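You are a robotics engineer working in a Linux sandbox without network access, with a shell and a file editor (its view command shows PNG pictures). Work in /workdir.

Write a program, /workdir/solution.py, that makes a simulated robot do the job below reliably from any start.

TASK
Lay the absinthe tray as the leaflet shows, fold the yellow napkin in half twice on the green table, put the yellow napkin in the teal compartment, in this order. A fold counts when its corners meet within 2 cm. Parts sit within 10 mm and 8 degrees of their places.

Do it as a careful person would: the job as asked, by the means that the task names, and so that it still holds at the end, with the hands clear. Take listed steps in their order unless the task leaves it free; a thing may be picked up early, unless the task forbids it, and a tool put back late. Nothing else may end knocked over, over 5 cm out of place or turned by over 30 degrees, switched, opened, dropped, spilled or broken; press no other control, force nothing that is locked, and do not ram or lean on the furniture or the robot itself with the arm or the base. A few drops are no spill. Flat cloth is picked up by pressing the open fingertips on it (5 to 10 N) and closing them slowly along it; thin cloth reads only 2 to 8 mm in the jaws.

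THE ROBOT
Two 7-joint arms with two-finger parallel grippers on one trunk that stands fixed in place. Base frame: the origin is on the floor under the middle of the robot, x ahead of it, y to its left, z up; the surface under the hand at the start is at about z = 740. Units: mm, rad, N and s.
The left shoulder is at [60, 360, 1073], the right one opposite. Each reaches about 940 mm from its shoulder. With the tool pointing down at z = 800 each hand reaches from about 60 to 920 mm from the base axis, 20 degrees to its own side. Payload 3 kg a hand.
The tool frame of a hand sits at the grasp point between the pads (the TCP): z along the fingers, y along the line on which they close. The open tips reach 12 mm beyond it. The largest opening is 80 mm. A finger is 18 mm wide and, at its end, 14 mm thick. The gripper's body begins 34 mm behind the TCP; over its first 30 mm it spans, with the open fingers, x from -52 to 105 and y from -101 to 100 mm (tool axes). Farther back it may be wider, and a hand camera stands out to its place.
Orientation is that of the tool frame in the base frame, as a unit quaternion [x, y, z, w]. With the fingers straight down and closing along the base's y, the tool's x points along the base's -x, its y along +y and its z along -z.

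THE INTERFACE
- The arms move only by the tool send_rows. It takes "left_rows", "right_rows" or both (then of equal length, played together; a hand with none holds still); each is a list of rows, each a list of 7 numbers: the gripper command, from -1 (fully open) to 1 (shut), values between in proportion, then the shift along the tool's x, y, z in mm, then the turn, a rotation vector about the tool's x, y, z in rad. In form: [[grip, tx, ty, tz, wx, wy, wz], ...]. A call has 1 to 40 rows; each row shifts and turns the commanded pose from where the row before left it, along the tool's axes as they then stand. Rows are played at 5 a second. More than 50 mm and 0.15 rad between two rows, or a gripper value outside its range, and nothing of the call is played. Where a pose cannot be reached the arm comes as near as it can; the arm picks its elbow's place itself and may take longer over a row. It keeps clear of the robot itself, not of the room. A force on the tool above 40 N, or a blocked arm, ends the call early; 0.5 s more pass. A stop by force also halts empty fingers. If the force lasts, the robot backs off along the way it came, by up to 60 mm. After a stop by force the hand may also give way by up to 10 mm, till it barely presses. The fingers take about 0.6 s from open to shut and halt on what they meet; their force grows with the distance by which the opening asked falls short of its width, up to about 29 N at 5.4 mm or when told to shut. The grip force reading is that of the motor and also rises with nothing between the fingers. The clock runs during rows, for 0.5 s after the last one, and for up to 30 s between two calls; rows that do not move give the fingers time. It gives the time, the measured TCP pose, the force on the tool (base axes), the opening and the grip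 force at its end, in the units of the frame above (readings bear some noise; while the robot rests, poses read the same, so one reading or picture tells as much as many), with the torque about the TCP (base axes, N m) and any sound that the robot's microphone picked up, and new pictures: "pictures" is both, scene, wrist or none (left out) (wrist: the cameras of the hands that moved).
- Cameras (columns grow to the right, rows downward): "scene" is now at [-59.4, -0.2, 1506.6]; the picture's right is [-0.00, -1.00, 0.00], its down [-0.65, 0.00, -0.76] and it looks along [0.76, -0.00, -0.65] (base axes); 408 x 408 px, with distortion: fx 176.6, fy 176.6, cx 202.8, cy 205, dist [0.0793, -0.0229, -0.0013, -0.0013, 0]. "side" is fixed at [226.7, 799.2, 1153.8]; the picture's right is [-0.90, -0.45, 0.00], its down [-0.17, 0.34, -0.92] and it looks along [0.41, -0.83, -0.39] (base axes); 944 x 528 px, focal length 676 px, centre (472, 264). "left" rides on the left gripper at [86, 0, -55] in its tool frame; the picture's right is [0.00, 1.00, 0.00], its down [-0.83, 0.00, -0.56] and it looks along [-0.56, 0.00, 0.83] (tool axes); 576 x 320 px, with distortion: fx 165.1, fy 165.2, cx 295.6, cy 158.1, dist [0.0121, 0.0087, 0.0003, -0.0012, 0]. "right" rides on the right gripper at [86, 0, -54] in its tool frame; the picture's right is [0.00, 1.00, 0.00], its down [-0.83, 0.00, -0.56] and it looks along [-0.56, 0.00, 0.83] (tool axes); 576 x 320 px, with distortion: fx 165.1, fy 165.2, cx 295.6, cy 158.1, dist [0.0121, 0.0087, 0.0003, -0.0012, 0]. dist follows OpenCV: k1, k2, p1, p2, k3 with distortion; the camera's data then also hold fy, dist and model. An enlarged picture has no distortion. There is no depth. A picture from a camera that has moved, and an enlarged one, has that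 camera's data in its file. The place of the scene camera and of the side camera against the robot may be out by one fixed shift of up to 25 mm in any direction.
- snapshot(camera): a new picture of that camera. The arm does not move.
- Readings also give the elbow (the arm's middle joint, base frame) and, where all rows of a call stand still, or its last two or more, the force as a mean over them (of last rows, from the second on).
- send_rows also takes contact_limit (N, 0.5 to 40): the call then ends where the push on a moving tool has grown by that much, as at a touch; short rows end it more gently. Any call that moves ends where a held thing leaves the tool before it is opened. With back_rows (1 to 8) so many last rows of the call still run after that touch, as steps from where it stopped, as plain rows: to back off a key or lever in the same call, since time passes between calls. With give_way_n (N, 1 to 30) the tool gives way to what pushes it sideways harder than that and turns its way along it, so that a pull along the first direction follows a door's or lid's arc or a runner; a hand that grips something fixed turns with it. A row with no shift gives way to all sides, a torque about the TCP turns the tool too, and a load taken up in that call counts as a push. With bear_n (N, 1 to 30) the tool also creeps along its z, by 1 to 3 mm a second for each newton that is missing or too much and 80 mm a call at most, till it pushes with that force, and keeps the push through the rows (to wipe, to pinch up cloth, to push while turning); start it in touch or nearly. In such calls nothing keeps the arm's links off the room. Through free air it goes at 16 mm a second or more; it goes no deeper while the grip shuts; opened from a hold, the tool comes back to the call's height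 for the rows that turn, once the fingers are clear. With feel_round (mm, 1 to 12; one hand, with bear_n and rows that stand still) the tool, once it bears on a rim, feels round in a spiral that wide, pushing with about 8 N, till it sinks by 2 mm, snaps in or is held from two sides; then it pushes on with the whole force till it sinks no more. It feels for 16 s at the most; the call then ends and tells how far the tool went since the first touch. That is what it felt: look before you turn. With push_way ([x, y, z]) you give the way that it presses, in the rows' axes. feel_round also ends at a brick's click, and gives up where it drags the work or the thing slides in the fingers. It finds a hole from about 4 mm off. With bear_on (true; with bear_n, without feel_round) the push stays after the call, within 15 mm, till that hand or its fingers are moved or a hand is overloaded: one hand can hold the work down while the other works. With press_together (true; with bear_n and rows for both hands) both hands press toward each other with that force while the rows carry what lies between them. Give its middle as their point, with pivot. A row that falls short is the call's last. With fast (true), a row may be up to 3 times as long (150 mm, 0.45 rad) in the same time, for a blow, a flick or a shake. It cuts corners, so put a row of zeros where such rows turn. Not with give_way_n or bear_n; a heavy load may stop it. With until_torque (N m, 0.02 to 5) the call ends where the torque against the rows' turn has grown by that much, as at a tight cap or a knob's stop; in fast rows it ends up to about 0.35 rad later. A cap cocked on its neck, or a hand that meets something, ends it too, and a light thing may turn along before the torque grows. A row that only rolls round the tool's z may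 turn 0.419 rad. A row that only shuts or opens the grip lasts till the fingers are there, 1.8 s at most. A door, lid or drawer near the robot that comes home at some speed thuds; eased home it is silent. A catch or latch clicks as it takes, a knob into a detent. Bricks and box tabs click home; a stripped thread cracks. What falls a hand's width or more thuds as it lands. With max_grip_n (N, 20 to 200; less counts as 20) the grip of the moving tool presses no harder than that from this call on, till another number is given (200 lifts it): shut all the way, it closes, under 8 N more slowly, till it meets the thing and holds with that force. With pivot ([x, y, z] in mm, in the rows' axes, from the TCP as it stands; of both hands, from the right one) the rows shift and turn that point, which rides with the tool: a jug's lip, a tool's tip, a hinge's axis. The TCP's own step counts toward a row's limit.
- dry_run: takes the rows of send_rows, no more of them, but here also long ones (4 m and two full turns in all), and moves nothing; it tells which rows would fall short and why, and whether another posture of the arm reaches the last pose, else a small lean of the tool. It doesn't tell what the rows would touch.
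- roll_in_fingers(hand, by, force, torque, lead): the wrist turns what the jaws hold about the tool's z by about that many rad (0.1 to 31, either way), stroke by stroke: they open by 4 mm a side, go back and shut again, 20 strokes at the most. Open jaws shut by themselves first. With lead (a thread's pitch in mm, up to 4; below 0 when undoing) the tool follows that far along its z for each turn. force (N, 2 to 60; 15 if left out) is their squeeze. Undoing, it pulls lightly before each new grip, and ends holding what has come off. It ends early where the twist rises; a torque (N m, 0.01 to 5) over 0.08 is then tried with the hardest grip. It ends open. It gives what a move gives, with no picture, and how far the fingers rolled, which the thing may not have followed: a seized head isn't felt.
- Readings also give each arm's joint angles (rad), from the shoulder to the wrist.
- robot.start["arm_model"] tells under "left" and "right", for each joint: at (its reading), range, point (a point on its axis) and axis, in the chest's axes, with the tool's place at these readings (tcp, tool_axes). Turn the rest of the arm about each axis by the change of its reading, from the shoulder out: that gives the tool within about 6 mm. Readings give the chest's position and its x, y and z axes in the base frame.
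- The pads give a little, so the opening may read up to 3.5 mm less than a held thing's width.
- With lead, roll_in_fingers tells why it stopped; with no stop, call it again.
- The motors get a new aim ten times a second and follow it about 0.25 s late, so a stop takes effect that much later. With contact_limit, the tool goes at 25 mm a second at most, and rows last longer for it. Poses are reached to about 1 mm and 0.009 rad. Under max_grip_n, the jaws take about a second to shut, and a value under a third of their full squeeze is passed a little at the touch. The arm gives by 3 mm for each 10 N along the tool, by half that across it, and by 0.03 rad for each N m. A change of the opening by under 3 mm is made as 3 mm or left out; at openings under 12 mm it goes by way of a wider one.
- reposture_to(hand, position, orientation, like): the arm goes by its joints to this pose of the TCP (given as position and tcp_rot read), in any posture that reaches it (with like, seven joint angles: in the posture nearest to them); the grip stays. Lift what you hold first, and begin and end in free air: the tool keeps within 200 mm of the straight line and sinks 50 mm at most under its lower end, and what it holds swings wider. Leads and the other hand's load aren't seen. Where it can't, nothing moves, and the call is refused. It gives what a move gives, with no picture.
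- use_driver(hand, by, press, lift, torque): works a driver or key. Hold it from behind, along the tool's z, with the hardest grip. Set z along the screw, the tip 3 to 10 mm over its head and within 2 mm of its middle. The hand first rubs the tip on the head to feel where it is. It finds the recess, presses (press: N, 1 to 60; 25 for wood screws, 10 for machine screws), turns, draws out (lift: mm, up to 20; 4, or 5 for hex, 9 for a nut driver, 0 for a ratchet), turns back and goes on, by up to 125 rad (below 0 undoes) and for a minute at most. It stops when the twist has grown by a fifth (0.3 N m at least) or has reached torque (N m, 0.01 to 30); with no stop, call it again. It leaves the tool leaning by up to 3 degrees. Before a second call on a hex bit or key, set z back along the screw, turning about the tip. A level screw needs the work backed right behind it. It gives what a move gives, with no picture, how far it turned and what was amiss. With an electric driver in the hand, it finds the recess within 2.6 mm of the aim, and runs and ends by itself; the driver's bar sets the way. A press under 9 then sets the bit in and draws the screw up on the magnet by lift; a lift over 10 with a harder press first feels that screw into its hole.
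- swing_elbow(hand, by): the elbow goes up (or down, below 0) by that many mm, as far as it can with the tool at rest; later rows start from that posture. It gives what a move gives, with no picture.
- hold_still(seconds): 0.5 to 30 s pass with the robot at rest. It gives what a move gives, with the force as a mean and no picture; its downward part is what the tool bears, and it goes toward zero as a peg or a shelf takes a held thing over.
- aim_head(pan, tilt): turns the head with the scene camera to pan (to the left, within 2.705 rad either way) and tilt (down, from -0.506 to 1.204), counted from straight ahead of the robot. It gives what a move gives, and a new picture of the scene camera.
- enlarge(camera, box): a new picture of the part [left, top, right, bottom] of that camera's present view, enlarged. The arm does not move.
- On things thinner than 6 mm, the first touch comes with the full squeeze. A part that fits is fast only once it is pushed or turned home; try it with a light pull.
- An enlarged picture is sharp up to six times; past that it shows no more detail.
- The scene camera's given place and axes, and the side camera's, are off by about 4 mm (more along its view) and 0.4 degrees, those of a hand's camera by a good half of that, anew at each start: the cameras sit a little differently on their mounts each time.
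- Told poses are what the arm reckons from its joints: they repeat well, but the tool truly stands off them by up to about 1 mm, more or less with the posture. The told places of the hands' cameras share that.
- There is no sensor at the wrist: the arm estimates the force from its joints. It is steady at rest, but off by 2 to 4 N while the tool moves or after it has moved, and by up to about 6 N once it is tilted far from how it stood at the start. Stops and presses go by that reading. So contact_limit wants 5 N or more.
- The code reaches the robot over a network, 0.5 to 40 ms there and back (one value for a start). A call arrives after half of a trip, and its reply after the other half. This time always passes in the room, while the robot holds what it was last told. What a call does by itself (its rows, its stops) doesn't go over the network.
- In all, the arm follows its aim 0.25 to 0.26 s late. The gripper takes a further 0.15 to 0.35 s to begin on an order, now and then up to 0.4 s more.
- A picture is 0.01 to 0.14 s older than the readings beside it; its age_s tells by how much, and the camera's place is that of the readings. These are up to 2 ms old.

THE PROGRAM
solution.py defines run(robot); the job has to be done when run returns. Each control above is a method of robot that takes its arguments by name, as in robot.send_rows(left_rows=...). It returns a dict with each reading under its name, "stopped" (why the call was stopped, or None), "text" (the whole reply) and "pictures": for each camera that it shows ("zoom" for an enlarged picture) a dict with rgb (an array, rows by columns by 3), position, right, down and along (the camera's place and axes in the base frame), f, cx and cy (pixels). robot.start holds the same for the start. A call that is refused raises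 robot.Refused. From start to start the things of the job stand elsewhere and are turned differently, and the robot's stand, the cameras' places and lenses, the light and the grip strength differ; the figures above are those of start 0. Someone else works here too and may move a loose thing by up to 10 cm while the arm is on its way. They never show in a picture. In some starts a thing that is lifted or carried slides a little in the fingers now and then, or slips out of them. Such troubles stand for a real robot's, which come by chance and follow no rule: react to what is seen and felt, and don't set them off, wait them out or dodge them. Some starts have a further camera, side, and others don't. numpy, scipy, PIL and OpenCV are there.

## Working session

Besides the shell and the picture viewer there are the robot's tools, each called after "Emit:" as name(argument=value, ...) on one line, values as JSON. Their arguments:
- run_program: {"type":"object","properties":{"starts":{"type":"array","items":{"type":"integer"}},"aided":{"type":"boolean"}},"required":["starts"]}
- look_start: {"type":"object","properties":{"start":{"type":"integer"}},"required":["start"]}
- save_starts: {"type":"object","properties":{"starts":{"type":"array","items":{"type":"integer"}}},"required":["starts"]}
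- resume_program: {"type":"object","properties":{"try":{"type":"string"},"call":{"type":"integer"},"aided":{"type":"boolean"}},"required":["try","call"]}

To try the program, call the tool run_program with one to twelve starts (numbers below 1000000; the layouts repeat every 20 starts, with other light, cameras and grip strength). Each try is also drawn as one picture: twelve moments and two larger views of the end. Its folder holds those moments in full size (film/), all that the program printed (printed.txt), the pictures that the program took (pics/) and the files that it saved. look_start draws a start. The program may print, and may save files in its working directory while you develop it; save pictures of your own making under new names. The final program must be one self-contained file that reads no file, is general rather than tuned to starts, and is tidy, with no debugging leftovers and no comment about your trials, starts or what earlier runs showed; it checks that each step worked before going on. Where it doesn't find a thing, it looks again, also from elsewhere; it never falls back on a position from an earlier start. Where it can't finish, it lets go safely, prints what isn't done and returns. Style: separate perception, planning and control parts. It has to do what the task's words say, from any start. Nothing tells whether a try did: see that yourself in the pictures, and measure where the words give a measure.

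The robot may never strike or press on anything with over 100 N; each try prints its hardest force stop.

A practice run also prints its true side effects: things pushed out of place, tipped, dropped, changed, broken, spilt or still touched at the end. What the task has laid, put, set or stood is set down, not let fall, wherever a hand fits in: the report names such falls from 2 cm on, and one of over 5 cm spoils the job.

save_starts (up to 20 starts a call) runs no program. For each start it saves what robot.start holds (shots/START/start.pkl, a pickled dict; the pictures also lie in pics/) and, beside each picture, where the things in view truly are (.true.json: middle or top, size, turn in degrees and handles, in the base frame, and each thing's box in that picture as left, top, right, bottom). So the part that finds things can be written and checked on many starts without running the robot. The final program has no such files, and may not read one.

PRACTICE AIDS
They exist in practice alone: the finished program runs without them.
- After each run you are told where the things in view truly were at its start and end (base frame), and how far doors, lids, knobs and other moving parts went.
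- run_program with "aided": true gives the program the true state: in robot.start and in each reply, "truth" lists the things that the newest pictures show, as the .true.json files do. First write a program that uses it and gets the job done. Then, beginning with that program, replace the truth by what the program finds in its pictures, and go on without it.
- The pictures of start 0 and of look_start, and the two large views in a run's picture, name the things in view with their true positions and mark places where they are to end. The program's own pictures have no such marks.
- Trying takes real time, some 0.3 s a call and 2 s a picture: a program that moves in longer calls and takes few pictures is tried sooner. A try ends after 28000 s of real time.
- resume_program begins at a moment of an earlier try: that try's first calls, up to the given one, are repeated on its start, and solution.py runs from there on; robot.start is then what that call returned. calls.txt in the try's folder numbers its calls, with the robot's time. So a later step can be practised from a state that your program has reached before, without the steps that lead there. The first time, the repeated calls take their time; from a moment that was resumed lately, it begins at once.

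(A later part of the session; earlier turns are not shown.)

```bash
cd /workdir; cat src/3_planning.py
```

```text
# ======================================================================== planning

Grip = namedtuple('Grip', 'opening release narrowest widest')
Transfer = namedtuple('Transfer', 'cost name hand grasp release spin spot')

GRIPS = {
    'carafe': Grip(60, 56, 20, 34),
    'saucer': Grip(30, 20, 1.5, 12),
    'glass': Grip(80, 80, 60, 76),
    'spoon': Grip(30, 24, 5, 15),
    'cube': Grip(36, 26, 11, 21),
}
SPOON_GRIP, SPOON_TAPER = 9.1, 0.055
IMPOSSIBLE = 1000.0

HAND_BODY = np.concatenate([
    lattice((-28, 0, 28), np.linspace(-102, 102, 13), (-34,)),
    lattice((-30, 30), np.linspace(-102, 102, 9), (-70, -115)),
    lattice((0,), (-102, 106), (-70, -120)),
    lattice((74, 109), (-14, 14), (-48, -80)),
    lattice((55,), (0,), (-75,)),
    lattice((-37, 37), (-88,), (-150,)),
    ring(46, -145, 8), ring(50, -180, 8)])
WRIST_RADIUS = 70
UPPER_ARM, FOREARM = 326.6, 392.8


def finger_points(opening):
    half = opening / 2
    side = np.concatenate([lattice((-9, 9), (half, half + 14), (12,)),
                           lattice((-9, 9), (half + 15,), (-6,)),
                           lattice((-10, 10), (half + 26,), (-28,))])
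    return np.concatenate([side, side * [1, -1, 1]])


def outline_points(name):
    """Points round the foot of a part's prisms, in its own frame."""
    return np.concatenate([
        (lattice((-length, 0, length), (-width, width), (0,))[:, None]
         + ring(rounding, 0, 12) + [x, y, 0]).reshape(-1, 3).round(1)
        for x, y, length, width, rounding, _ in SOLIDS[name]])


def load_points(name, held):
    """The same points in the frame of a tool that has the given pose in the part's frame."""
    return (outline_points(name) - held[:3]) @ tool_axes(held)


def wrist_centres(hand, poses):
    along = tool_axes(poses)[..., 2]
    hub = poses[..., :3] - 207 * along
    inward = shoulder(hand) - hub
    inward -= along * np.sum(inward * along, axis=-1, keepdims=True)
    return hub + 88 * inward / np.linalg.norm(inward, axis=-1, keepdims=True)


def penalty(room, least, ample):
    """Nothing with ample room, growing as the room shrinks, prohibitive below the least."""
    return 4 * (np.maximum(0, ample - room) / (ample - least)) ** 2 + IMPOSSIBLE * (room < least)


def strain(hand, poses):
    """The cost of poses near the limits of the arm, taken with its elbow up."""
    arm = wrist_centres(hand, poses) - shoulder(hand)
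    stretch = np.linalg.norm(arm, axis=-1)
    twist = np.abs(wrist_twist(hand, poses))
    cosine = (FOREARM ** 2 + stretch ** 2 - UPPER_ARM ** 2) / (2 * FOREARM * stretch)
    forearm_dip = np.arccos(np.minimum(cosine, 1)) - np.arcsin(arm[..., 2] / stretch) + 12 * DEG
    along = tool_axes(poses)[..., 2]
    outward = np.sum(along[..., :2] * arm[..., :2], axis=-1) / np.hypot(arm[..., 0], arm[..., 1])
    bend = np.arctan2(-along[..., 2], outward) - forearm_dip
    return (penalty(719 - stretch, 4, 30) + penalty(stretch, 218, 280) + penalty(bend, -0.45, 0.05)
            + penalty(164 * DEG - twist, 8 * DEG, 40 * DEG) + 0.1 * twist)


def within_reach(hand, pose):
    """The pose, leaned toward the shoulder no more than the arm needs."""
    away = bearing(pose[:3] - shoulder(hand)) - pose[3]
    for lean in np.arange(0, 36, 4) * DEG:
        leaned = wound(hand, pose + lean * np.array([0, 0, 0, 0, math.cos(away), -math.sin(away)]))
        if np.linalg.norm(wrist_centres(hand, leaned) - shoulder(hand)) < 705:
            break
    return leaned


def pinch_pose(point, depth, yaw=0.0, pitch=0.0, roll=0.0):
    """The pose whose pads hold the point so far beyond the TCP."""
    pose = pose_at(point, yaw, pitch, roll)
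    return shifted(pose, -depth * tool_axes(pose)[:, 2])


def grasps(name, on_rest, to_table):
    """The ways to hold a part: pose to take it, pose to let it go (in its frame), and cost."""
    if name == 'saucer':
        # Held by its sloping wall it hangs askew, so the hand leans out to level it.
        for side, pitch, roll in itertools.product((1, -1), (0, -12, 12), (36, 29, 22)):
            take = pinch_pose((0, 48 * side, 10), 12, 0, pitch * DEG, 22 * DEG * side)
            sin, cos, askew = math.sin(roll * DEG), math.cos(roll * DEG), (51 - roll) * DEG
            height = 52.9 * cos - 28.2 * sin + 37 * math.sin(askew) + 9 * math.cos(askew)
            leave = pose_at((take[0], 54 * side, height), 0, pitch * DEG, roll * DEG * side)
            yield take, leave, abs(pitch) / 4 + (36 - roll) / 4
        return
    point, depth, tip_gap = {'carafe': ((0, 0, 92), 0, 0), 'glass': ((0, 0, 118), 0, 0),
                             'spoon': ((-40, 0, 2), 7.5, 1), 'cube': ((0, 0, 10), 5, 3)}[name]
    for yaw in (math.pi, 0) if name == 'spoon' else (0,):
        for pitch in np.array([0, 10, -10, 20, -20, 28, -28]) * DEG:
            deep = pinch_pose(point, depth, yaw, pitch)
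            lowest = tip_gap + 12 * math.cos(pitch) + 9 * abs(math.sin(pitch))
            shallow = shifted(deep, UP * max(0, lowest - deep[2]))
            take, leave = deep if on_rest else shallow, shallow if to_table or not on_rest else deep
            yield take, leave, (pitch / (14 * DEG)) ** 2 + (name == 'spoon' and yaw == 0)


def spins(count):
    return np.arange(count) * 2 * math.pi / count


def spun(frame, spin):
    return np.asarray(frame) + [0, 0, 0, spin]


class Linkage:
    """The joints of one arm, which follows a path with the least motion of them."""

    TWISTING = np.array([0, 0, 1, 0, 0.6, 0, 0])
    CAUTION = np.array([2.5, 1, 2.5, 0.2, 2.5, 1, 1])

    def __init__(self, hand, start):
        model, chest = start['arm_model'][hand], np.array(start['chest position'])
        self.hand, self.rest = hand, np.array(model['at'])
        self.points, self.tcp = model['point'] + chest, model['tcp'] + chest
        self.axes = np.array([unit(axis) for axis in model['axis']])
        self.tool, (self.low, self.high) = np.array(model['tool_axes']).T, np.array(model['range']).T

    def forward(self, angles):
        """The tool's place and axes, and the Jacobian (in metres)."""
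        turn, shift, points, axes = np.eye(3), np.zeros(3), [], []
        joints = Rotation.from_rotvec(self.axes * (angles - self.rest)[:, None]).as_matrix()
        for point, axis, joint in zip(self.points, self.axes, joints):
            points.append(turn @ point + shift)
            axes.append(turn @ axis)
            shift, turn = shift + turn @ (point - joint @ point), turn @ joint
        tcp = turn @ self.tcp + shift
        return tcp, turn @ self.tool, np.hstack([np.cross(axes, tcp - points) / 1000, axes]).T

    def stepped(self, angles, place, axes):
        """The angles one step nearer to a pose, and the way they can change under a still tool."""
        here, turned, jacobian = self.forward(angles)
        error = np.append((place - here) / 1000, cv2.Rodrigues(axes @ turned.T)[0])
        left, gains, right = np.linalg.svd(jacobian)
        step = error @ left * gains / (gains ** 2 + 1e-4) @ right[:6]
        return angles + step / max(1, np.abs(step).max() / 0.3), right[6]

    def unwinding(self, angles, place, axes):
        """The postures on the way to the least twisted one for a pose."""
        postures = []
        for _ in range(120):
            before, (angles, free) = angles, self.stepped(angles, place, axes)
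            push = np.exp(4 * (angles - self.high)) - np.exp(4 * (self.low - angles))
            angles = angles - free * np.clip(0.4 * free @ (angles * self.TWISTING + 2 * push),
                                             -0.06, 0.06)
            postures.append(angles)
            if np.abs(angles - before).max() < 0.006:
                break
        return postures

    def natural(self, pose):
        way, side = bearing(pose[:3] - shoulder(self.hand)), SIDE[self.hand]
        guess = np.array([-side * way, 0.3, 0, 2.0, 0, 0.8, side * (pose[3] - way)])
        return self.unwinding(guess, pose[:3], tool_axes(pose))[-1]

    def rehearsal(self, angles, path):
        """The cost of coming near the ends of the joints along a path."""
        path = np.array(path)
        path, leeway = divided(path, step_counts(path, 30, 0.1)), math.inf
        for pose, axes in zip(path, tool_axes(path)):
            for _ in range(2):
                angles, _ = self.stepped(angles, pose[:3], axes)
            room = np.minimum(angles - self.low, self.high - angles) / self.CAUTION
            leeway = min(leeway, room.min())
        return penalty(max(leeway, 0.04), 0.04, 0.3) + 40 * (leeway < 0.04)


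class Planner:
    """Chooses grasps and routes among the things of the scene, a dict of frames by name."""

    def __init__(self, scene, linkages):
        self.scene, self.linkages = scene, linkages

    def goal(self, name):
        """Where a part belongs on the tray, drawn halfway to the part that bears it."""
        scene = self.scene
        goal = placed(scene['tray'], (*PLACES[name], 0))
        if SUPPORT[name] != 'tray':
            seat = placed(scene[SUPPORT[name]], (BLADE_MIDDLE * (name == 'cube'), 0, 0))
            goal[:2] += (seat - placed(scene['tray'], PLACES['saucer']))[:2] / 2
        return goal

    def misfit(self, name):
        """How far a part is from its goal, as a share of what is let pass."""
        frame, goal = self.scene[name], self.goal(name)
        turn = wrap(frame[3] - goal[3], 2 * math.pi / SYMMETRY[name]) * (SYMMETRY[name] < 24)
        return max(np.linalg.norm(frame[:3] - goal[:3]) / 5, abs(turn) / (5 * DEG))

    def prisms(self, points, skip):
        """For each prism near the points: their distances beside it and over its top."""
        low, high = points[..., :2].reshape(-1, 2).min(0), points[..., :2].reshape(-1, 2).max(0)
        for name, frame in self.scene.items():
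            outside = np.linalg.norm(np.clip(frame[:2], low, high) - frame[:2])
            if name in skip or (outside > 400 and name != 'table'):
                continue
            local = seen_from(frame, points)
            for x, y, length, width, rounding, top in SOLIDS[name]:
                dx, dy = np.abs(local[..., 0] - x) - length, np.abs(local[..., 1] - y) - width
                beside = (np.hypot(np.maximum(dx, 0), np.maximum(dy, 0))
                          + np.minimum(np.maximum(dx, dy), 0) - rounding)
                yield beside, local[..., 2] - top

    def gaps(self, points, skip=()):
        """For each prism near the points: their distances from it."""
        for beside, over in self.prisms(points, skip):
            yield (np.hypot(np.maximum(beside, 0), np.maximum(over, 0))
                   + np.minimum(np.maximum(beside, over), 0))

    @staticmethod
    def hand_points(hand, poses, tool_points):
        """The wrist, then the given points of the tool, at each of the poses."""
        points = poses[:, None, :3] + np.einsum('kij,nj->kni', tool_axes(poses), tool_points)
        return np.concatenate([wrist_centres(hand, poses)[:, None], points], axis=1)

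    def crowding(self, hand, poses, opening, skip=()):
        """The cost of poses that bring the hand close to things."""
        points = self.hand_points(hand, poses, np.concatenate([HAND_BODY, finger_points(opening)]))
        cost, body = np.zeros(len(poses)), len(HAND_BODY) + 1
        for gap in self.gaps(points, skip):
            gap[:, 0] -= WRIST_RADIUS
            cost += penalty(gap[:, :body].min(axis=1), 3, 28)
            cost += penalty(gap[:, body:].min(axis=1), -1, 7)
        return cost

    def best_spins(self, hand, frame, local, turns, opening, skip):
        """Costs and turns about a thing's axis for a pose in its frame: a few good, unlike ones."""
        poses = wound(hand, [placed(spun(frame, turn), local) for turn in turns])
        cost = np.maximum(strain(hand, poses), strain(hand, shifted(poses, UP * 60)))
        if cost.min() < IMPOSSIBLE:
            cost += self.crowding(hand, poses, opening, skip)
        chosen = []
        while cost.min() < IMPOSSIBLE and len(chosen) < 3:
            chosen.append((cost.min(), turns[cost.argmin()]))
            cost[np.abs(wrap(turns - chosen[-1][1])) < 40 * DEG] = IMPOSSIBLE
        return chosen

    def viewpoint(self, hand, point, yaw, height):
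        """A pose from which the hand's camera looks at a point, if it can from straight above."""
        changes = lattice(spins(4), np.array([0, 17, 34]) * DEG, np.array([0, -15, 15]) * DEG)
        poses = np.array([pose_at(point, *change + (yaw, -19 * DEG, 0)) for change in changes])
        sight = (86 - height * math.sin(19 * DEG), 0, height * math.cos(19 * DEG) - 55)
        poses = wound(hand, shifted(poses, -tool_axes(poses) @ sight))
        cost = strain(hand, poses) + self.crowding(hand, poses, 80)
        return poses[np.argmin(cost + 2 * (changes[:, 0] > 0) + 6 * np.abs(changes[:, 1:]).sum(1))]

    def release_pose(self, move, held):
        target = self.goal(move.name) if move.spot is None else move.spot
        return wound(move.hand, placed(spun(target, move.spin), held))

    @staticmethod
    def slid(move, opening):
        """The hold at this opening: the spoon's handle tapers, so it tells how far that slid."""
        change = (opening - SPOON_GRIP) * (move.name == 'spoon')
        return shifted(move.release, (-change / SPOON_TAPER * (abs(change) > 0.5), 0, 0))

    def carrying_cost(self, move):
        linkage = self.linkages[move.hand]
        start = shifted(wound(move.hand, placed(self.scene[move.name], move.grasp)), UP * 50)
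        end = self.release_pose(move, move.release)
        path = self.route(move.hand, start, shifted(end, UP * 35), linkage.natural(start), 30,
                          load_points(move.name, move.release), (move.name,))
        return linkage.rehearsal(linkage.natural(start), [*path, end, shifted(end, UP * 90)])

    def transfer(self, name, spot=None, bound=IMPOSSIBLE):
        """The best way for one hand to bring a part to its goal, or to a spot on the table."""
        frame, grip, turns = self.scene[name], GRIPS[name], spins(SYMMETRY[name])
        target = self.goal(name) if spot is None else spot
        on_rest = name == 'spoon' and frame[2] > TABLE + 10
        ways, options, best = grasps(name, on_rest, spot is not None), [], None
        for hand, (take, leave, cost) in itertools.product(HANDS, ways):
            takes = self.best_spins(hand, frame, take, turns, grip.opening,
                                    (name, 'rest') if on_rest else (name,))
            leaves = takes and self.best_spins(hand, target, leave, turns, grip.release, (name,))
            options += [Transfer(cost + taking + leaving, name, hand, placed((0, 0, 0, turn), take),
                                 leave, spin, spot)
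                        for (taking, turn), (leaving, spin) in itertools.product(takes, leaves)]
        for option in sorted(options, key=lambda option: option.cost)[:12]:
            if option.cost < bound - 0.5:
                option = option._replace(cost=option.cost + self.carrying_cost(option))
                if option.cost < bound:
                    best, bound = option, option.cost
        return best

    def free_spots(self, name, napkin):
        """Clear spots that both arms reach, the most promising first."""
        front, frame, goal = self.scene['table'][0], self.scene[name], self.goal(name)
        size = np.linalg.norm(outline_points(name), axis=1).max()
        spots = lattice(np.arange(front + size + 35, 760, 30), np.arange(-300, 301, 30), (TABLE,))
        cost = sum(np.linalg.norm(spots[:, :2] - end[:2], axis=1) for end in (frame, goal)) / 150
        for hand in HANDS:
            cost += penalty(830 - np.linalg.norm(spots[:, :2] - shoulder(hand)[:2], axis=1), 0, 90)
        for beside, over in self.prisms(spots, (name, 'table')):
            cost += penalty(beside - size, 8, 40 if over[0] > -30 else 110)
        inside = np.array([cv2.pointPolygonTest(napkin[:, :2].astype('f4'), tuple(spot[:2]), True)
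                           for spot in spots])
        cost += 1.5 * (inside > 0) + 4 * (np.abs(inside) < size + 12)
        spots[:, 2] += inside > 0
        return [spots[i] for i in np.argsort(cost)[:4] if cost[i] < IMPOSSIBLE]

    def next_transfer(self, name, napkin):
        """Straight to the goal if one hand does that with ease, else to where the other takes over."""
        best = self.transfer(name)
        if best and best.cost < 12:
            return best
        bound = best.cost - 6 if best else IMPOSSIBLE
        turns = spins(8) if name == 'spoon' else [self.scene['tray'][3]]
        for point, turn in itertools.product(self.free_spots(name, napkin), turns):
            spot = np.array([*point, turn])
            first = self.transfer(name, spot, bound)
            second = first and Planner({**self.scene, name: spot}, self.linkages).transfer(
                name, bound=bound - first.cost)
            if second:
                best, bound = first, first.cost + second.cost
        if best is None:
            raise Trouble(f'no way to bring the {name} to its place')
        return best

    def route(self, hand, start, goal, angles, opening, load=(), skip=()):
        """Poses from start to goal that keep the hand and its load (tool points) off all things.

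        The load stays low, and over the bare table where it can.
        """
        tool = np.concatenate([HAND_BODY, finger_points(opening), np.reshape(load, (-1, 3))])
        middle, best = (start + goal) / 2, (math.inf, None)
        detours = [np.zeros(3), *ring(90, 0, 6), *ring(190, 0, 8)]
        for detour, share in itertools.product(detours, (0.5, 0.1, 0.9)):
            via = shifted(middle, detour)
            via[3:] = start[3:] + share * (goal[3:] - start[3:])
            corners = np.array([start, via, goal])
            path = np.vstack([start, divided(corners, step_counts(corners, 30, 0.14))])
            rise, exposed = np.zeros(len(path)), np.zeros(len(path), bool)
            for beside, over in self.prisms(self.hand_points(hand, path, tool), skip):
                beside[:, 0] -= WRIST_RADIUS
                over[:, 0] -= WRIST_RADIUS
                rise = np.maximum(rise, np.where(beside < 24, 16 - over, 0).max(axis=1))
            if len(load):
                for beside, _ in self.prisms(self.hand_points(hand, path, load), (*skip, 'table')):
                    exposed |= beside[:, 1:].min(axis=1) < 12
            height = path[:, 2] + ndimage.maximum_filter1d(rise, 3)
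            path[:, 2] = np.minimum(np.maximum.accumulate(height),
                                    np.maximum.accumulate(height[::-1])[::-1])
            climb = path[:, 2].max() - max(start[2], goal[2])
            effort = strain(hand, path).max() - strain(hand, np.array([start, goal])).max()
            effort = max(0, effort) + 0.7 * max(0, exposed.sum() - 4)
            cost = len(path) * 0.3 + climb / (12 if len(load) else 40) + effort
            if cost < best[0]:
                path = np.vstack([path, goal])
                winding = self.linkages[hand].rehearsal(angles, [start, *path])
                best = min(best, (cost + winding, path), key=lambda option: option[0])
                if climb < 15 and effort + winding < 1:
                    break
        return best[1]
```

```bash
cd /workdir; cat src/5_task.py; ls dev; cat dev/b.sh dev/tape.py dev/pk.py
```

```text
# ======================================================================== the job

def parking(hand):
    return pose_at((380, 540 * SIDE[hand], 1050))


class Worker:
    """What all steps share: the arms, the eyes and what is known of the scene."""

    def __init__(self, robot):
        self.arms = Arms(robot)
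        self.eyes = Eyes(robot, self.arms)
        self.scene, self.laid = self.eyes.scene, []
        self.planner = Planner(self.scene, self.arms.linkages)

    def travel(self, hand, pose, opening=None, load=(), skip=(), **options):
        """Takes a hand to a pose by a clear route; the jaws change only once it is there."""
        self.arms.unwind(hand)
        start = self.arms.pose(hand)
        path = list(self.planner.route(hand, start, wound(hand, pose), self.arms.angles(hand),
                                       self.arms.opening(hand), load, skip))
        if opening is not None:
            path.append(np.append(path[-1], opening))
        self.arms.move({hand: path}, slack=12, turn=0.145, rest=1, **options)
        self.arms.unwind(hand)

    def rise(self, hand, height):
        """Lifts a hand straight out from among the things."""
        pose = self.arms.pose(hand)
        if pose[2] < height - 10:
            top = within_reach(hand, shifted(pose, UP * (height - pose[2])))
            self.arms.play({hand: [shifted(pose, UP * min(30, height - pose[2])), top]}, step=25)

    def park(self, hand):
        """Takes an empty hand aside, by its joints if the arm cannot follow the route."""
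        pose = parking(hand)
        if np.linalg.norm(self.arms.pose(hand)[:3] - pose[:3]) > 20:
            try:
                self.travel(hand, pose)
            except Trouble:
                self.rise(hand, 1100)
                self.arms.reposture(hand, pose, self.arms.linkages[hand].natural(pose))

    def look_from_above(self, hand, point, yaw, height):
        self.park(OTHER[hand])
        self.travel(hand, self.planner.viewpoint(hand, point, yaw, height), 80)

    def survey(self, offsets=(0, -30, 30)):
        """Looks over the table from above all things on it, and from elsewhere if one is missed."""
        arms = self.arms
        arms.play({hand: [np.append(shifted(arms.pose(hand), UP * (1060 - arms.pose(hand)[2])), 80)]
                   for hand in HANDS})
        for offset in offsets:
            for x in (400, 560, 720):
                arms.play({hand: [pose_at((x + offset, y + offset, 1060), 0, -19 * DEG)]
                           for hand, y in zip(HANDS, (270, -290))}, rest=1)
                self.eyes.glance(near=x == 400)
            missed = self.eyes.take_stock(self.laid)
            if not missed:
                return
        raise Unfinished('not found: ' + ', '.join(missed))

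    def persist(self, step, tries):
        """Repeats a step until it reports that it is done, looking anew after each trouble."""
        for attempt in range(tries):
            try:
                if step():
                    return
            except Trouble as trouble:
                print(f'Looking again: {trouble}')
                self.let_go_safely()
                for hand in HANDS:
                    self.park(hand)
                self.survey(np.roll((-30, 30, 0), attempt))
        raise Unfinished(f'given up after {tries} tries')

    def let_go_safely(self):
        """Lowers what the fingers still hold until it rests, opens them and lifts the hands."""
        arms = self.arms
        holding = [hand for hand in HANDS if arms.holds(hand)]
        if holding:
            arms.play({hand: [shifted(arms.pose(hand), UP * (TABLE + 22 - arms.pose(hand)[2]))]
                       for hand in holding}, step=5, contact_limit=5)
        for hand in holding:
            arms.jaws([hand], min(80, arms.opening(hand) + 24), jaw_step=6)
        for hand in HANDS:
            self.rise(hand, 940)


class TrayLayer:
    """Puts the parts on the tray."""

    def __init__(self, worker):
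        self.worker, self.arms, self.eyes = worker, worker.arms, worker.eyes
        self.scene, self.planner, self.laid = worker.scene, worker.planner, worker.laid
        self.measured_tray, self.missed = None, set()

    def measure_tray(self):
        """Takes a close look at the rings, unless the tray is still where that last showed it."""
        if self.laid[1:] or np.array_equal(self.scene['tray'], self.measured_tray):
            return
        rings = placed(self.scene['tray'], (-15, *LARGE_RING[1:]))
        self.worker.look_from_above('right', rings, 0, 230)
        view = self.eyes.look('right', rings, 300)
        if not self.eyes.confirm('tray', [view], self.scene['tray'], 10, 0.05, lenient=True):
            raise Trouble('the tray is not where it was')
        self.measured_tray = self.scene['tray']

    def lay_next(self):
        """One transfer of the next part toward its place; True once all parts are laid."""
        name = PARTS[len(self.laid)]
        self.measure_tray()
        move = self.planner.next_transfer(name, self.eyes.napkin)
        self.worker.park(OTHER[move.hand])
        if not self.approach(move):
            return False
        if self.planner.misfit(name) > 1:
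            self.pick(move)
            self.put(move)
            if move.spot is not None:
                return False
        if self.inspect(move):
            self.laid.append(name)
        return len(self.laid) == len(PARTS)

    def grasp_pose(self, move):
        return wound(move.hand, placed(self.scene[move.name], move.grasp))

    def approach(self, move):
        """Comes down over the part, looking on the way; False if it has to be planned anew."""
        name, hand, grip = move.name, move.hand, GRIPS[move.name]
        over_top = HEIGHT[name] + 14 - move.grasp[2]
        planned = self.scene[name]
        for height in (110, 25, 25, 25):
            before = self.scene[name]
            hover = shifted(self.grasp_pose(move), UP * (over_top + height))
            if height > 50:
                self.worker.travel(hand, within_reach(hand, hover), grip.opening)
            else:
                self.arms.move({hand: [hover]}, step=30, rest=1)
            view = self.eyes.look_at(hand, name, 200 if height > 50 else 150)
            reach = 12 if before[2] > TABLE + 100 else 35
            if not self.eyes.confirm(name, [view], before, reach, lenient=name in self.missed):
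                self.missed.add(name)
                raise Trouble(f'the {name} is not where it was')
            now = self.scene[name]
            if distance(planned, now) > 12 or abs(wrap(now[3] - planned[3])) > 10 * DEG:
                break
            if height < 50 and distance(before, now) < 3.5:
                return True
        return False

    def pick(self, move):
        name, hand, arms = move.name, move.hand, self.arms
        grasp = self.grasp_pose(move)
        arms.move({hand: [shifted(grasp, UP * (HEIGHT[name] + 22 - move.grasp[2]))]}, step=10)
        arms.play({hand: [grasp]}, step=5, contact_limit=6)
        if arms.pose(hand)[2] > grasp[2] + 4:
            arms.play({hand: [grasp]}, step=3, contact_limit=6)
        if arms.pose(hand)[2] > grasp[2] + 4:
            raise Trouble(f'the fingers met something over the {name}')
        arms.jaws([hand], 0, jaw_step=6)
        self.check_hold(move)

    def check_hold(self, move):
        grip = GRIPS[move.name]
        if not grip.narrowest <= self.arms.opening(move.hand) <= grip.widest:
            raise Trouble(f'the {move.name} is not in the fingers')

    def put(self, move):
        """Carries the part to where it is to go, or back if that cannot be done."""
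        name, hand, taken = move.name, move.hand, self.arms.pose(move.hand)
        try:
            self.arms.move({hand: [shifted(taken, UP * (70 if name == 'saucer' else 30))]}, step=10)
            self.bring_over(move, self.planner.release_pose(move, move.release))
            if move.spot is None and self.eyes.has_moved(hand, SUPPORT[name]):
                if SUPPORT[name] in self.laid:
                    self.laid.pop()
                raise Trouble(f'the {SUPPORT[name]} has moved')
            held = self.planner.slid(move, self.arms.opening(hand))
            release = self.planner.release_pose(move, held)
            self.arms.move({hand: [shifted(release, UP * 22)]}, step=10)
            self.check_hold(move)
        except Trouble:
            if self.arms.holds(hand):
                back = wound(hand, placed(spun(self.scene[name], move.grasp[3] - move.release[3]),
                                          move.release))
                self.bring_over(move, back)
                self.set_down(move, back)
            raise
        self.set_down(move, release)
        self.scene[name] = spun(self.planner.goal(name) if move.spot is None else move.spot,
                                move.spin)

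    def bring_over(self, move, pose):
        self.check_hold(move)
        self.worker.travel(move.hand, shifted(pose, UP * 35), skip=(move.name,), step=30,
                           load=load_points(move.name, move.release))
        self.check_hold(move)

    def set_down(self, move, pose):
        """Lowers the part until it rests, lets it go and leaves it."""
        name, hand, arms = move.name, move.hand, self.arms
        arms.play({hand: [pose]}, step=3, contact_limit=5)
        if arms.pose(hand)[2] > pose[2] + 2:
            arms.play({hand: [pose]}, step=2, contact_limit=5)
        arms.jaws([hand], GRIPS[name].release, jaw_step=4)
        away = shifted(pose, -tool_axes(pose)[:, 2] * 22 if name == 'saucer' else UP * 22)
        arms.play({hand: [away]}, step=5)
        hover = shifted(away, UP * (HEIGHT[name] + 60 - move.release[2]))
        arms.play({hand: [np.append(within_reach(hand, hover), max(60, GRIPS[name].release))]},
                  step=25, rest=1)

    def inspect(self, move):
        """Whether the part is in its place, looking from further sides where that is in doubt."""
        name, hand, eyes = move.name, move.hand, self.eyes
        expected, yaw, views = self.scene[name], self.arms.pose(hand)[3], []
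        for turn in (0, 60, -60):
            if views:
                top = expected[:3] + UP * HEIGHT[name]
                self.worker.look_from_above(hand, top, yaw + turn * DEG, 190)
            views.append(eyes.look_at(hand, name, 130 if name == 'cube' else 200))
            found = eyes.confirm(name, views, expected, 4 if name == 'cube' and not turn else 14)
            if found and self.planner.misfit(name) < 1:
                return True
        if not found:
            raise Trouble(f'the {name} is not where it was put')
        return False
aided_eyes.py
b.sh
b_aided.sh
c1.py
c2.py
c3.py
c4.py
e1.py
e10.py
e11.py
e12.py
e13.py
e14.py
e15.py
e16.py
e17.py
e18.py
e19.py
e2.py
e20.py
e21.py
e22.py
e23.py
e24.py
e25.py
e26.py
e27.py
e28.py
e29.py
e3.py
e30.py
e31.py
e32.py
e33.py
e34.py
e35.py
e36.py
e37.py
e38.py
e4.py
e5.py
e6.py
e7.py
e8.py
e9.py
f2.py
fake.py
fk.sh
geo.py
h1.py
hand.py
k1.py
lib.py
logs.py
mont.py
off.py
p1.py
pk.py
plan_test.py
prof.py
pv.py
run.sh
stat.py
strip.py
t_cl.py
t_find.py
t_head.py
t_head2.py
t_held.py
t_sp.py
t_surv.py
t_surv2.py
tape.py
tr.py
trace.py
v1.py
wid.py
#!/bin/bash
cd /workdir; cat src/0_head.py src/1_geometry.py src/2_perception.py src/3_planning.py src/3b_cloth_planning.py src/4_control.py src/5_task.py src/6_cloth.py "$@" > solution.py
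import pickle,re,sys,glob,numpy as np
np.set_printoptions(precision=1,suppress=True,linewidth=200)
def tape(run):
    f=open(run+'/tape.pkl','rb'); out=[]
    while True:
        try: r=pickle.load(f)
        except EOFError: return out
        if isinstance(r,dict): r.pop('pictures',None)
        out.append(r)
def marks(run,pat): return [int(l.rsplit('#',1)[1]) for l in open(run+'/log.txt') if re.search(pat,l)]
import pickle,glob,cv2,numpy as np
def load(f):
    d=pickle.load(open(f,'rb')); d['pic']['rgb']=cv2.imdecode(d['pic']['rgb'],1); d['file']=f; return d
def sheet(ims,cols=3,w=None,out='/tmp/m.png',labels=None):
    ims=[np.ascontiguousarray(i if i.ndim==3 else np.dstack([i]*3)).astype('u1') for i in ims]
    if w: ims=[cv2.resize(i,(w,int(i.shape[0]*w/i.shape[1])),interpolation=cv2.INTER_AREA if w<i.shape[1] else cv2.INTER_CUBIC) for i in ims]
    H=max(i.shape[0] for i in ims); W=max(i.shape[1] for i in ims); rows=-(-len(ims)//cols); S=np.zeros((H*rows,W*cols,3),'u1')
    for k,i in enumerate(ims):
        if labels: i=i.copy(); cv2.putText(i,str(labels[k]),(3,13),0,.42,(255,0,255),1)
        S[k//cols*H:k//cols*H+i.shape[0],k%cols*W:k%cols*W+i.shape[1]]=i
    cv2.imwrite(out,S[...,::-1])
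if __name__=='__main__':
    import sys
    fs=[f for p in sys.argv[3:] for f in sorted(glob.glob(p))]
    sheet([load(f)['pic']['rgb'] for f in fs],int(sys.argv[1]),int(sys.argv[2]),labels=[f.split('start')[-1].replace('/v/',' ')[:-4] for f in fs])
```

```bash
cd /workdir; for r in runs/066_start4{26,27,28,29,30,31}; do echo == $r; grep -E "VARIANT|NAP (strip|took|pinch|tips|folded|over|clamp|diag|end|lies)|LANE|PRINT" $r/log.txt | cut -c1-150; done
```

```text
== runs/066_start426
VARIANT [-6, -6] 30 #0
LANE F 461.95 [665.9,80.] cpu 0.2 #131
NAP pinch 2.30 2.30 #136
NAP strip -43.48 [[-1,153],[5,145],[-1,-153],[-3,-150]] #145
NAP took left 3.20 #153
NAP took right 2.80 #158
NAP pinch 3.20 2.80 #160
LANE F 461.95 [659.9,100.] cpu 0.1 #162
NAP tips S 11.0 [[6,3],[-1,-6],[-3,-1],[-3,4]] seen 0.2 n 2 x-F 44 #165
NAP folded S 11.0 [[7,3],[-1,-5],[-3,0],[-3,3]] #173
PRINT Looking again: the right hand fell short #175
NAP folded S 11.0 [[7,3],[-1,-5],[-3,0],[-3,3]] #194
PRINT Looking again: the right hand fell short #196
NAP folded S 11.0 [[7,3],[-1,-5],[-3,0],[-3,3]] #215
PRINT Looking again: the right hand fell short #217
NAP folded S 11.0 [[7,3],[-1,-5],[-3,0],[-3,3]] #235
PRINT Looking again: the right hand fell short #237
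PRINT Not done: putting the napkin in the teal compartment (given up after 4 tries) #252
== runs/066_start427
VARIANT [-6, -3] 38 #0
LANE F 367.16 [611.2,100.] cpu 0.3 #124
NAP pinch 2.10 2.10 #129
NAP strip -43.23 [[0,152],[5,142],[2,-155],[-2,-151]] #140
NAP took left 2.80 #148
NAP took right 2.80 #153
NAP pinch 2.80 2.80 #155
LANE F 367.16 [565.2,200.] cpu 0.2 #157
NAP tips S 18.2 [[7,7],[1,-3],[-5,-6],[-3,1]] seen 12.6 n 3 x-F 75 #160
NAP folded S 18.2 [[7,7],[2,-3],[-5,-6],[-4,1]] #166
NAP tips S 18.2 [[7,7],[2,-3],[-5,-6],[-4,1]] seen 13.2 n 4 x-F 73 #170
NAP tips S 18.3 [[7,7],[2,-3],[-5,-6],[-4,1]] seen 13.1 n 3 x-F -16 #172
NAP tips S 17.1 [[7,7],[2,-3],[-5,-6],[-4,2]] seen 12.8 n 3 x-F -26 #174
NAP over S 17.2 [[8,7],[1,-3],[-5,-5],[-5,1]] hang 37 Ferr -0.29 #177
NAP clamp True 5.20 lean 32 F [3.4,1.5,3.2] #181
NAP diagonal -5.7 off 0.9 #181
NAP end S 18.2 [[6,9],[-2,-1],[-3,-6],[0,-2]] True centre [-12.4,-5.9,3.] t 394.30 #192
NAP lies centre [4.6,12.9,3.] corners [92.7,-4.,10.2] way 97 #192
== runs/066_start428
VARIANT [-9, -9] 30 #0
PRINT Looking again: stopped in row 3 (right hand): the held thing left the tool; the commanded pose is now the measured one #96
LANE F 463.39 [667.4,-20.] cpu 0.2 #185
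NAP pinch 2.20 2.20 #190
NAP strip -42.90 [[-2,152],[5,145],[0,-154],[-2,-151]] #199
NAP took left 5.00 #207
NAP took right 2.50 #212
NAP pinch 4.50 2.50 #214
LANE F 463.39 [661.4,60.] cpu 0.2 #216
NAP tips S 23.8 [[9,11],[-1,-5],[-4,-9],[-3,2]] seen 15.0 n 3 x-F 59 #219
NAP tips S 23.1 [[8,11],[-1,-4],[-4,-9],[-3,2]] seen 15.5 n 3 x-F 58 #222
NAP tips S 21.9 [[7,11],[-1,-4],[-4,-8],[-3,1]] seen 13.5 n 4 x-F 58 #226
NAP folded S 21.6 [[8,10],[-1,-4],[-4,-8],[-4,1]] #233
NAP tips S 21.6 [[8,10],[-1,-4],[-4,-8],[-4,1]] seen 14.5 n 3 x-F 55 #237
NAP tips S 21.3 [[8,10],[0,-4],[-4,-7],[-4,1]] seen 15.7 n 3 x-F -27 #239
NAP tips S 21.4 [[8,10],[0,-4],[-3,-8],[-5,1]] seen 15.1 n 3 x-F -40 #241
NAP over S 22.4 [[8,11],[0,-4],[-4,-8],[-4,1]] hang 44 Ferr 0.83 #244
NAP clamp True 5.00 lean 32 F [-0.2,-0.5,2.7] #248
NAP diagonal -5.0 off -1.5 #248
NAP end S 25.5 [[7,15],[-2,-1],[-4,-8],[-2,-5]] True centre [-12.9,9.9,4.] t 540.10 #259
NAP lies centre [16.2,2.1,4.] corners [108.,-7.3,2.] way 50 #259
== runs/066_start429
VARIANT [-6, -3] 38 #0
PRINT Looking again: stopped in row 5 (right hand): the held thing left the tool; the commanded pose is now the measured one #45
LANE F 370.56 [574.6,-20.] cpu 0.2 #160
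NAP pinch 2.00 2.00 #166
NAP strip -43.63 [[-3,151],[5,145],[-1,-155],[-3,-152]] #176
NAP took left 3.20 #184
NAP took right 2.60 #189
NAP pinch 3.20 2.60 #191
LANE F 370.56 [568.6,60.] cpu 0.2 #193
NAP tips S 16.3 [[6,6],[2,-1],[-3,-7],[-5,2]] seen 12.7 n 4 x-F 87 #196
NAP folded S 17.2 [[7,6],[3,-1],[-4,-8],[-6,3]] #203
NAP tips S 17.2 [[7,6],[3,-1],[-4,-8],[-6,3]] seen 13.2 n 3 x-F 85 #207
NAP tips S 17.2 [[6,7],[3,-1],[-4,-7],[-6,2]] seen 12.1 n 3 x-F -15 #209
NAP over S 17.1 [[6,6],[3,-1],[-4,-7],[-5,3]] hang 27 Ferr -1.08 #212
NAP clamp True 2.90 lean 32 F [1.6,0.,4.9] #216
NAP diagonal -3.1 off -0.4 #216
NAP end S 18.1 [[5,8],[2,2],[-2,-8],[-5,-2]] True centre [0.,-7.,3.] t 486.80 #228
NAP lies centre [-4.9,-4.9,3.] corners [83.4,-0.4,2.] way 135 #228
== runs/066_start430
VARIANT [-9, -9] 38 #0
LANE F 270.23 [474.2,-80.] cpu 0.3 #131
NAP pinch 2.60 2.20 #136
NAP strip -42.84 [[-1,154],[3,144],[1,-153],[-4,-149]] #146
NAP took left 2.90 #154
NAP took right 7.40 #159
NAP pinch 2.90 2.20 #161
LANE F 270.23 [508.2,40.] cpu 0.3 #163
NAP tips S 34.5 [[-2,-3],[-2,-13],[-11,-1],[15,17]] seen 30.1 n 4 x-F 98 #166
NAP tips S 46.5 [[-2,-10],[-3,-19],[-11,5],[16,23]] seen 32.7 n 3 x-F 90 #171
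NAP tips S 46.5 [[-2,-11],[-3,-18],[-11,5],[16,24]] seen 33.1 n 3 x-F 91 #176
NAP tips S 46.1 [[-2,-11],[-4,-18],[-11,5],[17,24]] seen 32.2 n 3 x-F 90 #181
NAP tips S 46.1 [[-2,-12],[-3,-17],[-12,5],[17,24]] seen 32.7 n 4 x-F 91 #186
NAP tips S 46.1 [[-2,-9],[-3,-19],[-11,5],[16,23]] seen 33.2 n 3 x-F 90 #190
NAP tips S 44.8 [[-2,-9],[-3,-18],[-11,4],[16,23]] seen 32.7 n 3 x-F 91 #195
NAP tips S 47.0 [[-3,-9],[-4,-19],[-11,5],[17,23]] seen 33.7 n 3 x-F 90 #200
NAP folded S 48.8 [[-3,-10],[-4,-20],[-10,6],[17,24]] #209
NAP tips S 48.8 [[-3,-10],[-4,-20],[-10,6],[17,24]] seen 32.9 n 3 x-F 88 #213
NAP tips S 47.4 [[-2,-10],[-3,-19],[-10,5],[16,24]] seen 32.1 n 3 x-F -28 #215
NAP tips S 48.3 [[-2,-10],[-4,-20],[-11,6],[17,24]] seen 32.7 n 3 x-F -51 #217
NAP over S 47.9 [[-2,-10],[-4,-19],[-11,6],[17,24]] hang 27 Ferr -0.45 #220
NAP clamp True 6.40 lean 22 F [1.6,0.6,2.7] #226
NAP diagonal 5.9 off 4.6 #226
NAP end S 99.3 [[33,22],[37,-50],[-46,4],[-25,25]] False centre [27.8,-20.4,9.] t 494.30 #238
NAP lies centre [-34.1,-5.2,9.] corners [43.7,-29.,2.] way 54 #238
PRINT Not done: putting the napkin in the teal compartment (the napkin is not seen lying within the compartment) #238
== runs/066_start431
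VARIANT [-6, -6] 30 #0
PRINT Looking again: stopped in row 7 (right hand): the held thing left the tool; the commanded pose is now the measured one #43
PRINT Looking again: stopped in row 7 (right hand): the held thing left the tool; the commanded pose is now the measured one #86
LANE F 469.05 [673.,-20.] cpu 0.1 #218
NAP pinch 2.20 2.20 #223
NAP strip -43.15 [[-1,152],[6,145],[4,-156],[-2,-150]] #233
NAP took left 2.90 #241
NAP took right 3.20 #246
NAP pinch 2.90 3.20 #248
LANE F 469.05 [667.,40.] cpu 0.1 #250
NAP tips S 13.0 [[6,5],[2,-3],[-4,-4],[-4,2]] seen 11.3 n 3 x-F 65 #253
NAP folded S 13.0 [[6,5],[1,-3],[-3,-4],[-4,1]] #261
NAP tips S 13.0 [[6,5],[1,-3],[-3,-4],[-4,1]] seen 11.4 n 3 x-F 63 #265
NAP tips S 13.1 [[6,5],[2,-3],[-4,-3],[-4,2]] seen 11.9 n 3 x-F -19 #267
NAP tips S 13.2 [[6,5],[1,-3],[-3,-4],[-4,1]] seen 10.6 n 3 x-F -37 #269
NAP over S 13.2 [[6,5],[1,-3],[-4,-4],[-4,1]] hang 38 Ferr -1.10 #272
NAP clamp True 3.20 lean 32 F [-0.9,0.2,4.8] #276
NAP diagonal -0.6 off -0.6 #276
NAP end S 14.9 [[6,8],[-1,-1],[-3,-4],[-2,-2]] True centre [-6.3,-1.3,3.] t 580.30 #287
NAP lies centre [3.5,5.4,3.] corners [94.9,-3.,8.5] way 58 #287
```

```bash
cd /workdir; grep -h "LAID\|OFF" runs/066*/log.txt | awk '{print $1,$2,$4,$6}' | sort -k2,2 -s | column -c 200; for f in dev/c4.py; do cat $f; done
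```

```text
def variant(tag):
    for i in range(99):
        try:
            os.mkdir('/tmp/var_%s_%d' % (tag, i)); return i
        except FileExistsError: pass
def tilted(pose, rotvec):
    R = Rotation.from_rotvec(rotvec) * Rotation.from_matrix(tool_axes(pose)) * Rotation.from_euler('y', math.pi)
    a = R.as_euler('ZYX') * [1, -1, -1]; a[0] = pose[3] + wrap(a[0] - pose[3]); return np.array([*pose[:3], *a])
def carry_r(f, end, keys, holds, **kw):
    keys = np.array(keys, float); frames = placed(end, keys * [1, 1, 1, 0]); P = pair_paths(frames, holds); ax = heading(end[3] + math.pi / 2)
    f.arms.move({h: [tilted(p, ax * r) for p, r in zip(P[h], keys[:, 3])] for h in HANDS}, slack=15, **kw)
def keys2(y0, kind):
    k = [(-210, -y0, 140, 0), (-200, -y0, 130, 0)]
    if kind == 0: return k + [(-105, -y0 / 2, 55, 0), (-45, -y0 / 5, 8, 0), (0, 0, 8, 0)]
    if kind == 1: return k + [(-105, -y0 / 2, 55, .2), (-45, -y0 / 5, 14, .35), (0, 0, 14, .35)]
    if kind == 2: return k + [(-105, -y0 / 2, 75, .5), (-45, -y0 / 5, 48, .8), (0, 0, 48, .8), (0, 0, 20, .35), (0, 0, 8, 0)]
    if kind == 3: return k + [(-150, -y0 / 2, 92, 0), (-105, 0, 55, 0), (-45, 0, 8, 0), (0, 0, 8, 0)]
    if kind == 4: return k + [(-105, -y0 * .8, 55, 0), (-45, -y0 / 2, 8, 0), (0, 0, 8, 0)]
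def fold1(f, kind):
    arms = f.arms; corners = f.eyes.truth['napkin']
    frame, holds = f.planner.side_pinches(corners)
    for hand, path in pair_paths([shifted(frame, UP * 190)], holds).items(): f.worker.travel(hand, path[0], 60)
    laying = f.planner.first_laying(holds, f.postures())
    f.carry([shifted(frame, UP * 50), shifted(frame, UP * 4)], holds, step=30)
    arms.wait(HANDS, 6, bear_n=7); arms.jaws(HANDS, 0, jaw_step=4, rest=0, bear_n=7); arms.wait(HANDS, 3)
    frame, holds = f.holds(frame[3]); hanging = shifted(frame, UP * 172)
    f.carry([hanging], holds, step=15)
    f.carry([(hanging + laying[0]) / 2, laying[0]], holds, step=20, turn=0.08, rest=3)
    k = [(-180, 0, 140, 0)]
    k += [[(-120, 0, 97, 0), (0, 0, 6, 0)], [(-120, 0, 97, .2), (-20, 0, 16, .4), (0, 0, 16, .4)],
          [(-120, 0, 97, .5), (-40, 0, 50, .8), (0, 0, 50, .8), (0, 0, 20, .35), (0, 0, 6, 0)],
          [(-120, 0, 97, .5), (-40, 0, 50, .8), (0, 0, 50, .8), (-8, 0, 20, .35), (-12, 0, 6, 0)]][kind]
    end = shifted(laying[-1], -UP * 6)
    if kind == 0: carry_r(f, end, [(-180,0,150,0),(-120,0,97,0),(0,0,6,0)], holds, step=48)
    else: carry_r(f, end, [(-250,0,172,0)], holds, step=15, rest=3); carry_r(f, end, [(-250,0,152,0),(-170,0,122,0),(-100,0,80,0),(0,0,6,0)], holds, step=30)
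    f.let_go(); f.middle = placed(laying[-1], (-55, 0, -18))
def fold2(f, lays):
    arms = f.arms; C = f.eyes.headshot(f.middle, 300, 'strip'); c = C[0] + C[3] - C[1] - C[2]
    strip = np.array([*C.mean(0)[:2], TABLE + 1, bearing(c) - math.pi / 2])
    f.pinch_crease(strip); f.eyes.corners('pinch2')
    way, across = strip[3] + math.pi / 2, heading(strip[3])
    frame, holds = f.holds(way)
    f.carry([placed(frame, (-20, 0, TABLE + 190.5 - frame[2], 0))], holds, step=15, rest=2)
    arms.nudge({'left': -12 * across, 'right': 12 * across}, step=1, contact_limit=5)
    frame, holds = f.holds(way)
    laying = f.planner.second_laying(holds, f.postures()); end = shifted(laying[-1], -UP * 8)
    loose = placed(laying[-1], (-150, 70, -22))
    for n, (y0, kind) in enumerate(lays):
        k, step = dict(skim=([(-280,-y0,185,0),(-280,-y0,152,0),(-190,-.55*y0,125,0),(-105,-.1*y0,78,0),(-20,0,8,0),(0,0,8,0)], 30),
                       fast=([(-210,-y0,185,0),(-210,-y0,152,0),(-150,-y0/2,97,0),(-105,0,60,0),(-30,0,8,0),(0,0,8,0)], 45),
                       slow=([(-210,-y0,185,0)] + keys2(y0, 3), 15))[kind]
        if n: carry_r(f, end, [(-105, -15, 100, 0), (-155, -y0, 185, 0), k[0]], holds, step=25, rest=3)
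        else: f.carry([placed(end, k[0])], holds, step=20, turn=0.07, rest=3)
        carry_r(f, end, k[1:], holds, step=step)
        C = f.eyes.headshot(loose, 150, 'lay_%d_%s' % (y0, kind))
    f.let_go(); f.middle = placed(laying[-1], (-75, -5, -18))

def diag(f, tag, P):
    C = f.eyes.headshot(P, 300, tag); c = np.array([t for n, t in f.eyes.raw.items() if n.endswith('napkin')][0]['centre'])
    L = seen_from([*C.mean(0), bearing(C.mean(0) - c)], C)
    log('DIAG', tag, 'S %.1f' % max(np.linalg.norm(a - b) for a in C for b in C), L.round().astype(int)); return C, c
def release(f, pose, way, kind):
    arms = f.arms
    if kind == 0:
        arms.jaws(['right'], 36, jaw_step=12, rest=0)
        arms.move({'right': [shifted(pose, 12 * way + UP * 12), shifted(pose, 25 * way + UP * 60)]}, step=10, slack=10)
    if kind == 1:
        arms.play({'right': [np.append(pose, 54)]}, rest=1)
        arms.play({'right': [shifted(pose, 22 * way + UP * 3)]}, step=11, rest=2)
        arms.move({'right': [shifted(pose, 24 * way + UP * 60)]}, step=10, slack=10)
    if kind == 2:
        arms.play({'right': [np.append(pose, 76)]}, rest=4)
        arms.move({'right': [shifted(pose, UP * 60)]}, step=10, slack=10)
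def cycle(f, kind, tray):
    arms = f.arms
    if not f.clamp(f.push_to_edge()): raise Trouble('clamp')
    if tray: path, way = f.planner.tray_laying()
    else:
        p = arms.pose('right'); way = heading(math.pi); end = np.array([f.scene['table'][0] + 70, p[1], TABLE + 14, math.pi])
        path = [within_reach('right', placed(end, (*q, -math.pi / 2, 0, 0))) for q in f.planner.TRAY_LAYING]
    arms.move({'right': f.planner.peeling(arms.pose('right'))}, step=15, rest=2)
    f.worker.travel('right', path[0], load=f.planner.HANGING, step=25); arms.wait(['right'], 3)
    arms.move({'right': path[1:]}, step=15, slack=10)
    diag(f, 'down', path[-1][:3]); release(f, path[-1], way, kind)
    C, c = diag(f, 'rel%d' % kind, path[-1][:3]); f.middle = c
    if tray: log('   centre', seen_from(f.scene['tray'], c) - COMPARTMENT, seen_from([*path[-1][:3], bearing(way)], C.mean(0)))
def run(robot):
    import traceback
    try:
        v = variant('c4'); w = Worker(robot); f = NapkinFolder(w); w.eyes.shoot('scene', (60, 120, 348, 408), 'head'); w.eyes.read = 1; w.eyes.take_stock([])
        log('VAR', v); fold1(f, v // 6)
        L = [(0, 'skim'), (35, 'fast'), (70, 'skim'), (0, 'fast'), (35, 'skim'), (30, 'slow')]
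        fold2(f, L[v % 6:] + L[:v % 6]); diag(f, 'free', f.middle)
        cycle(f, 2, 1)
    except Exception: log(traceback.format_exc()); print('EXC')bash: column: command not found
```

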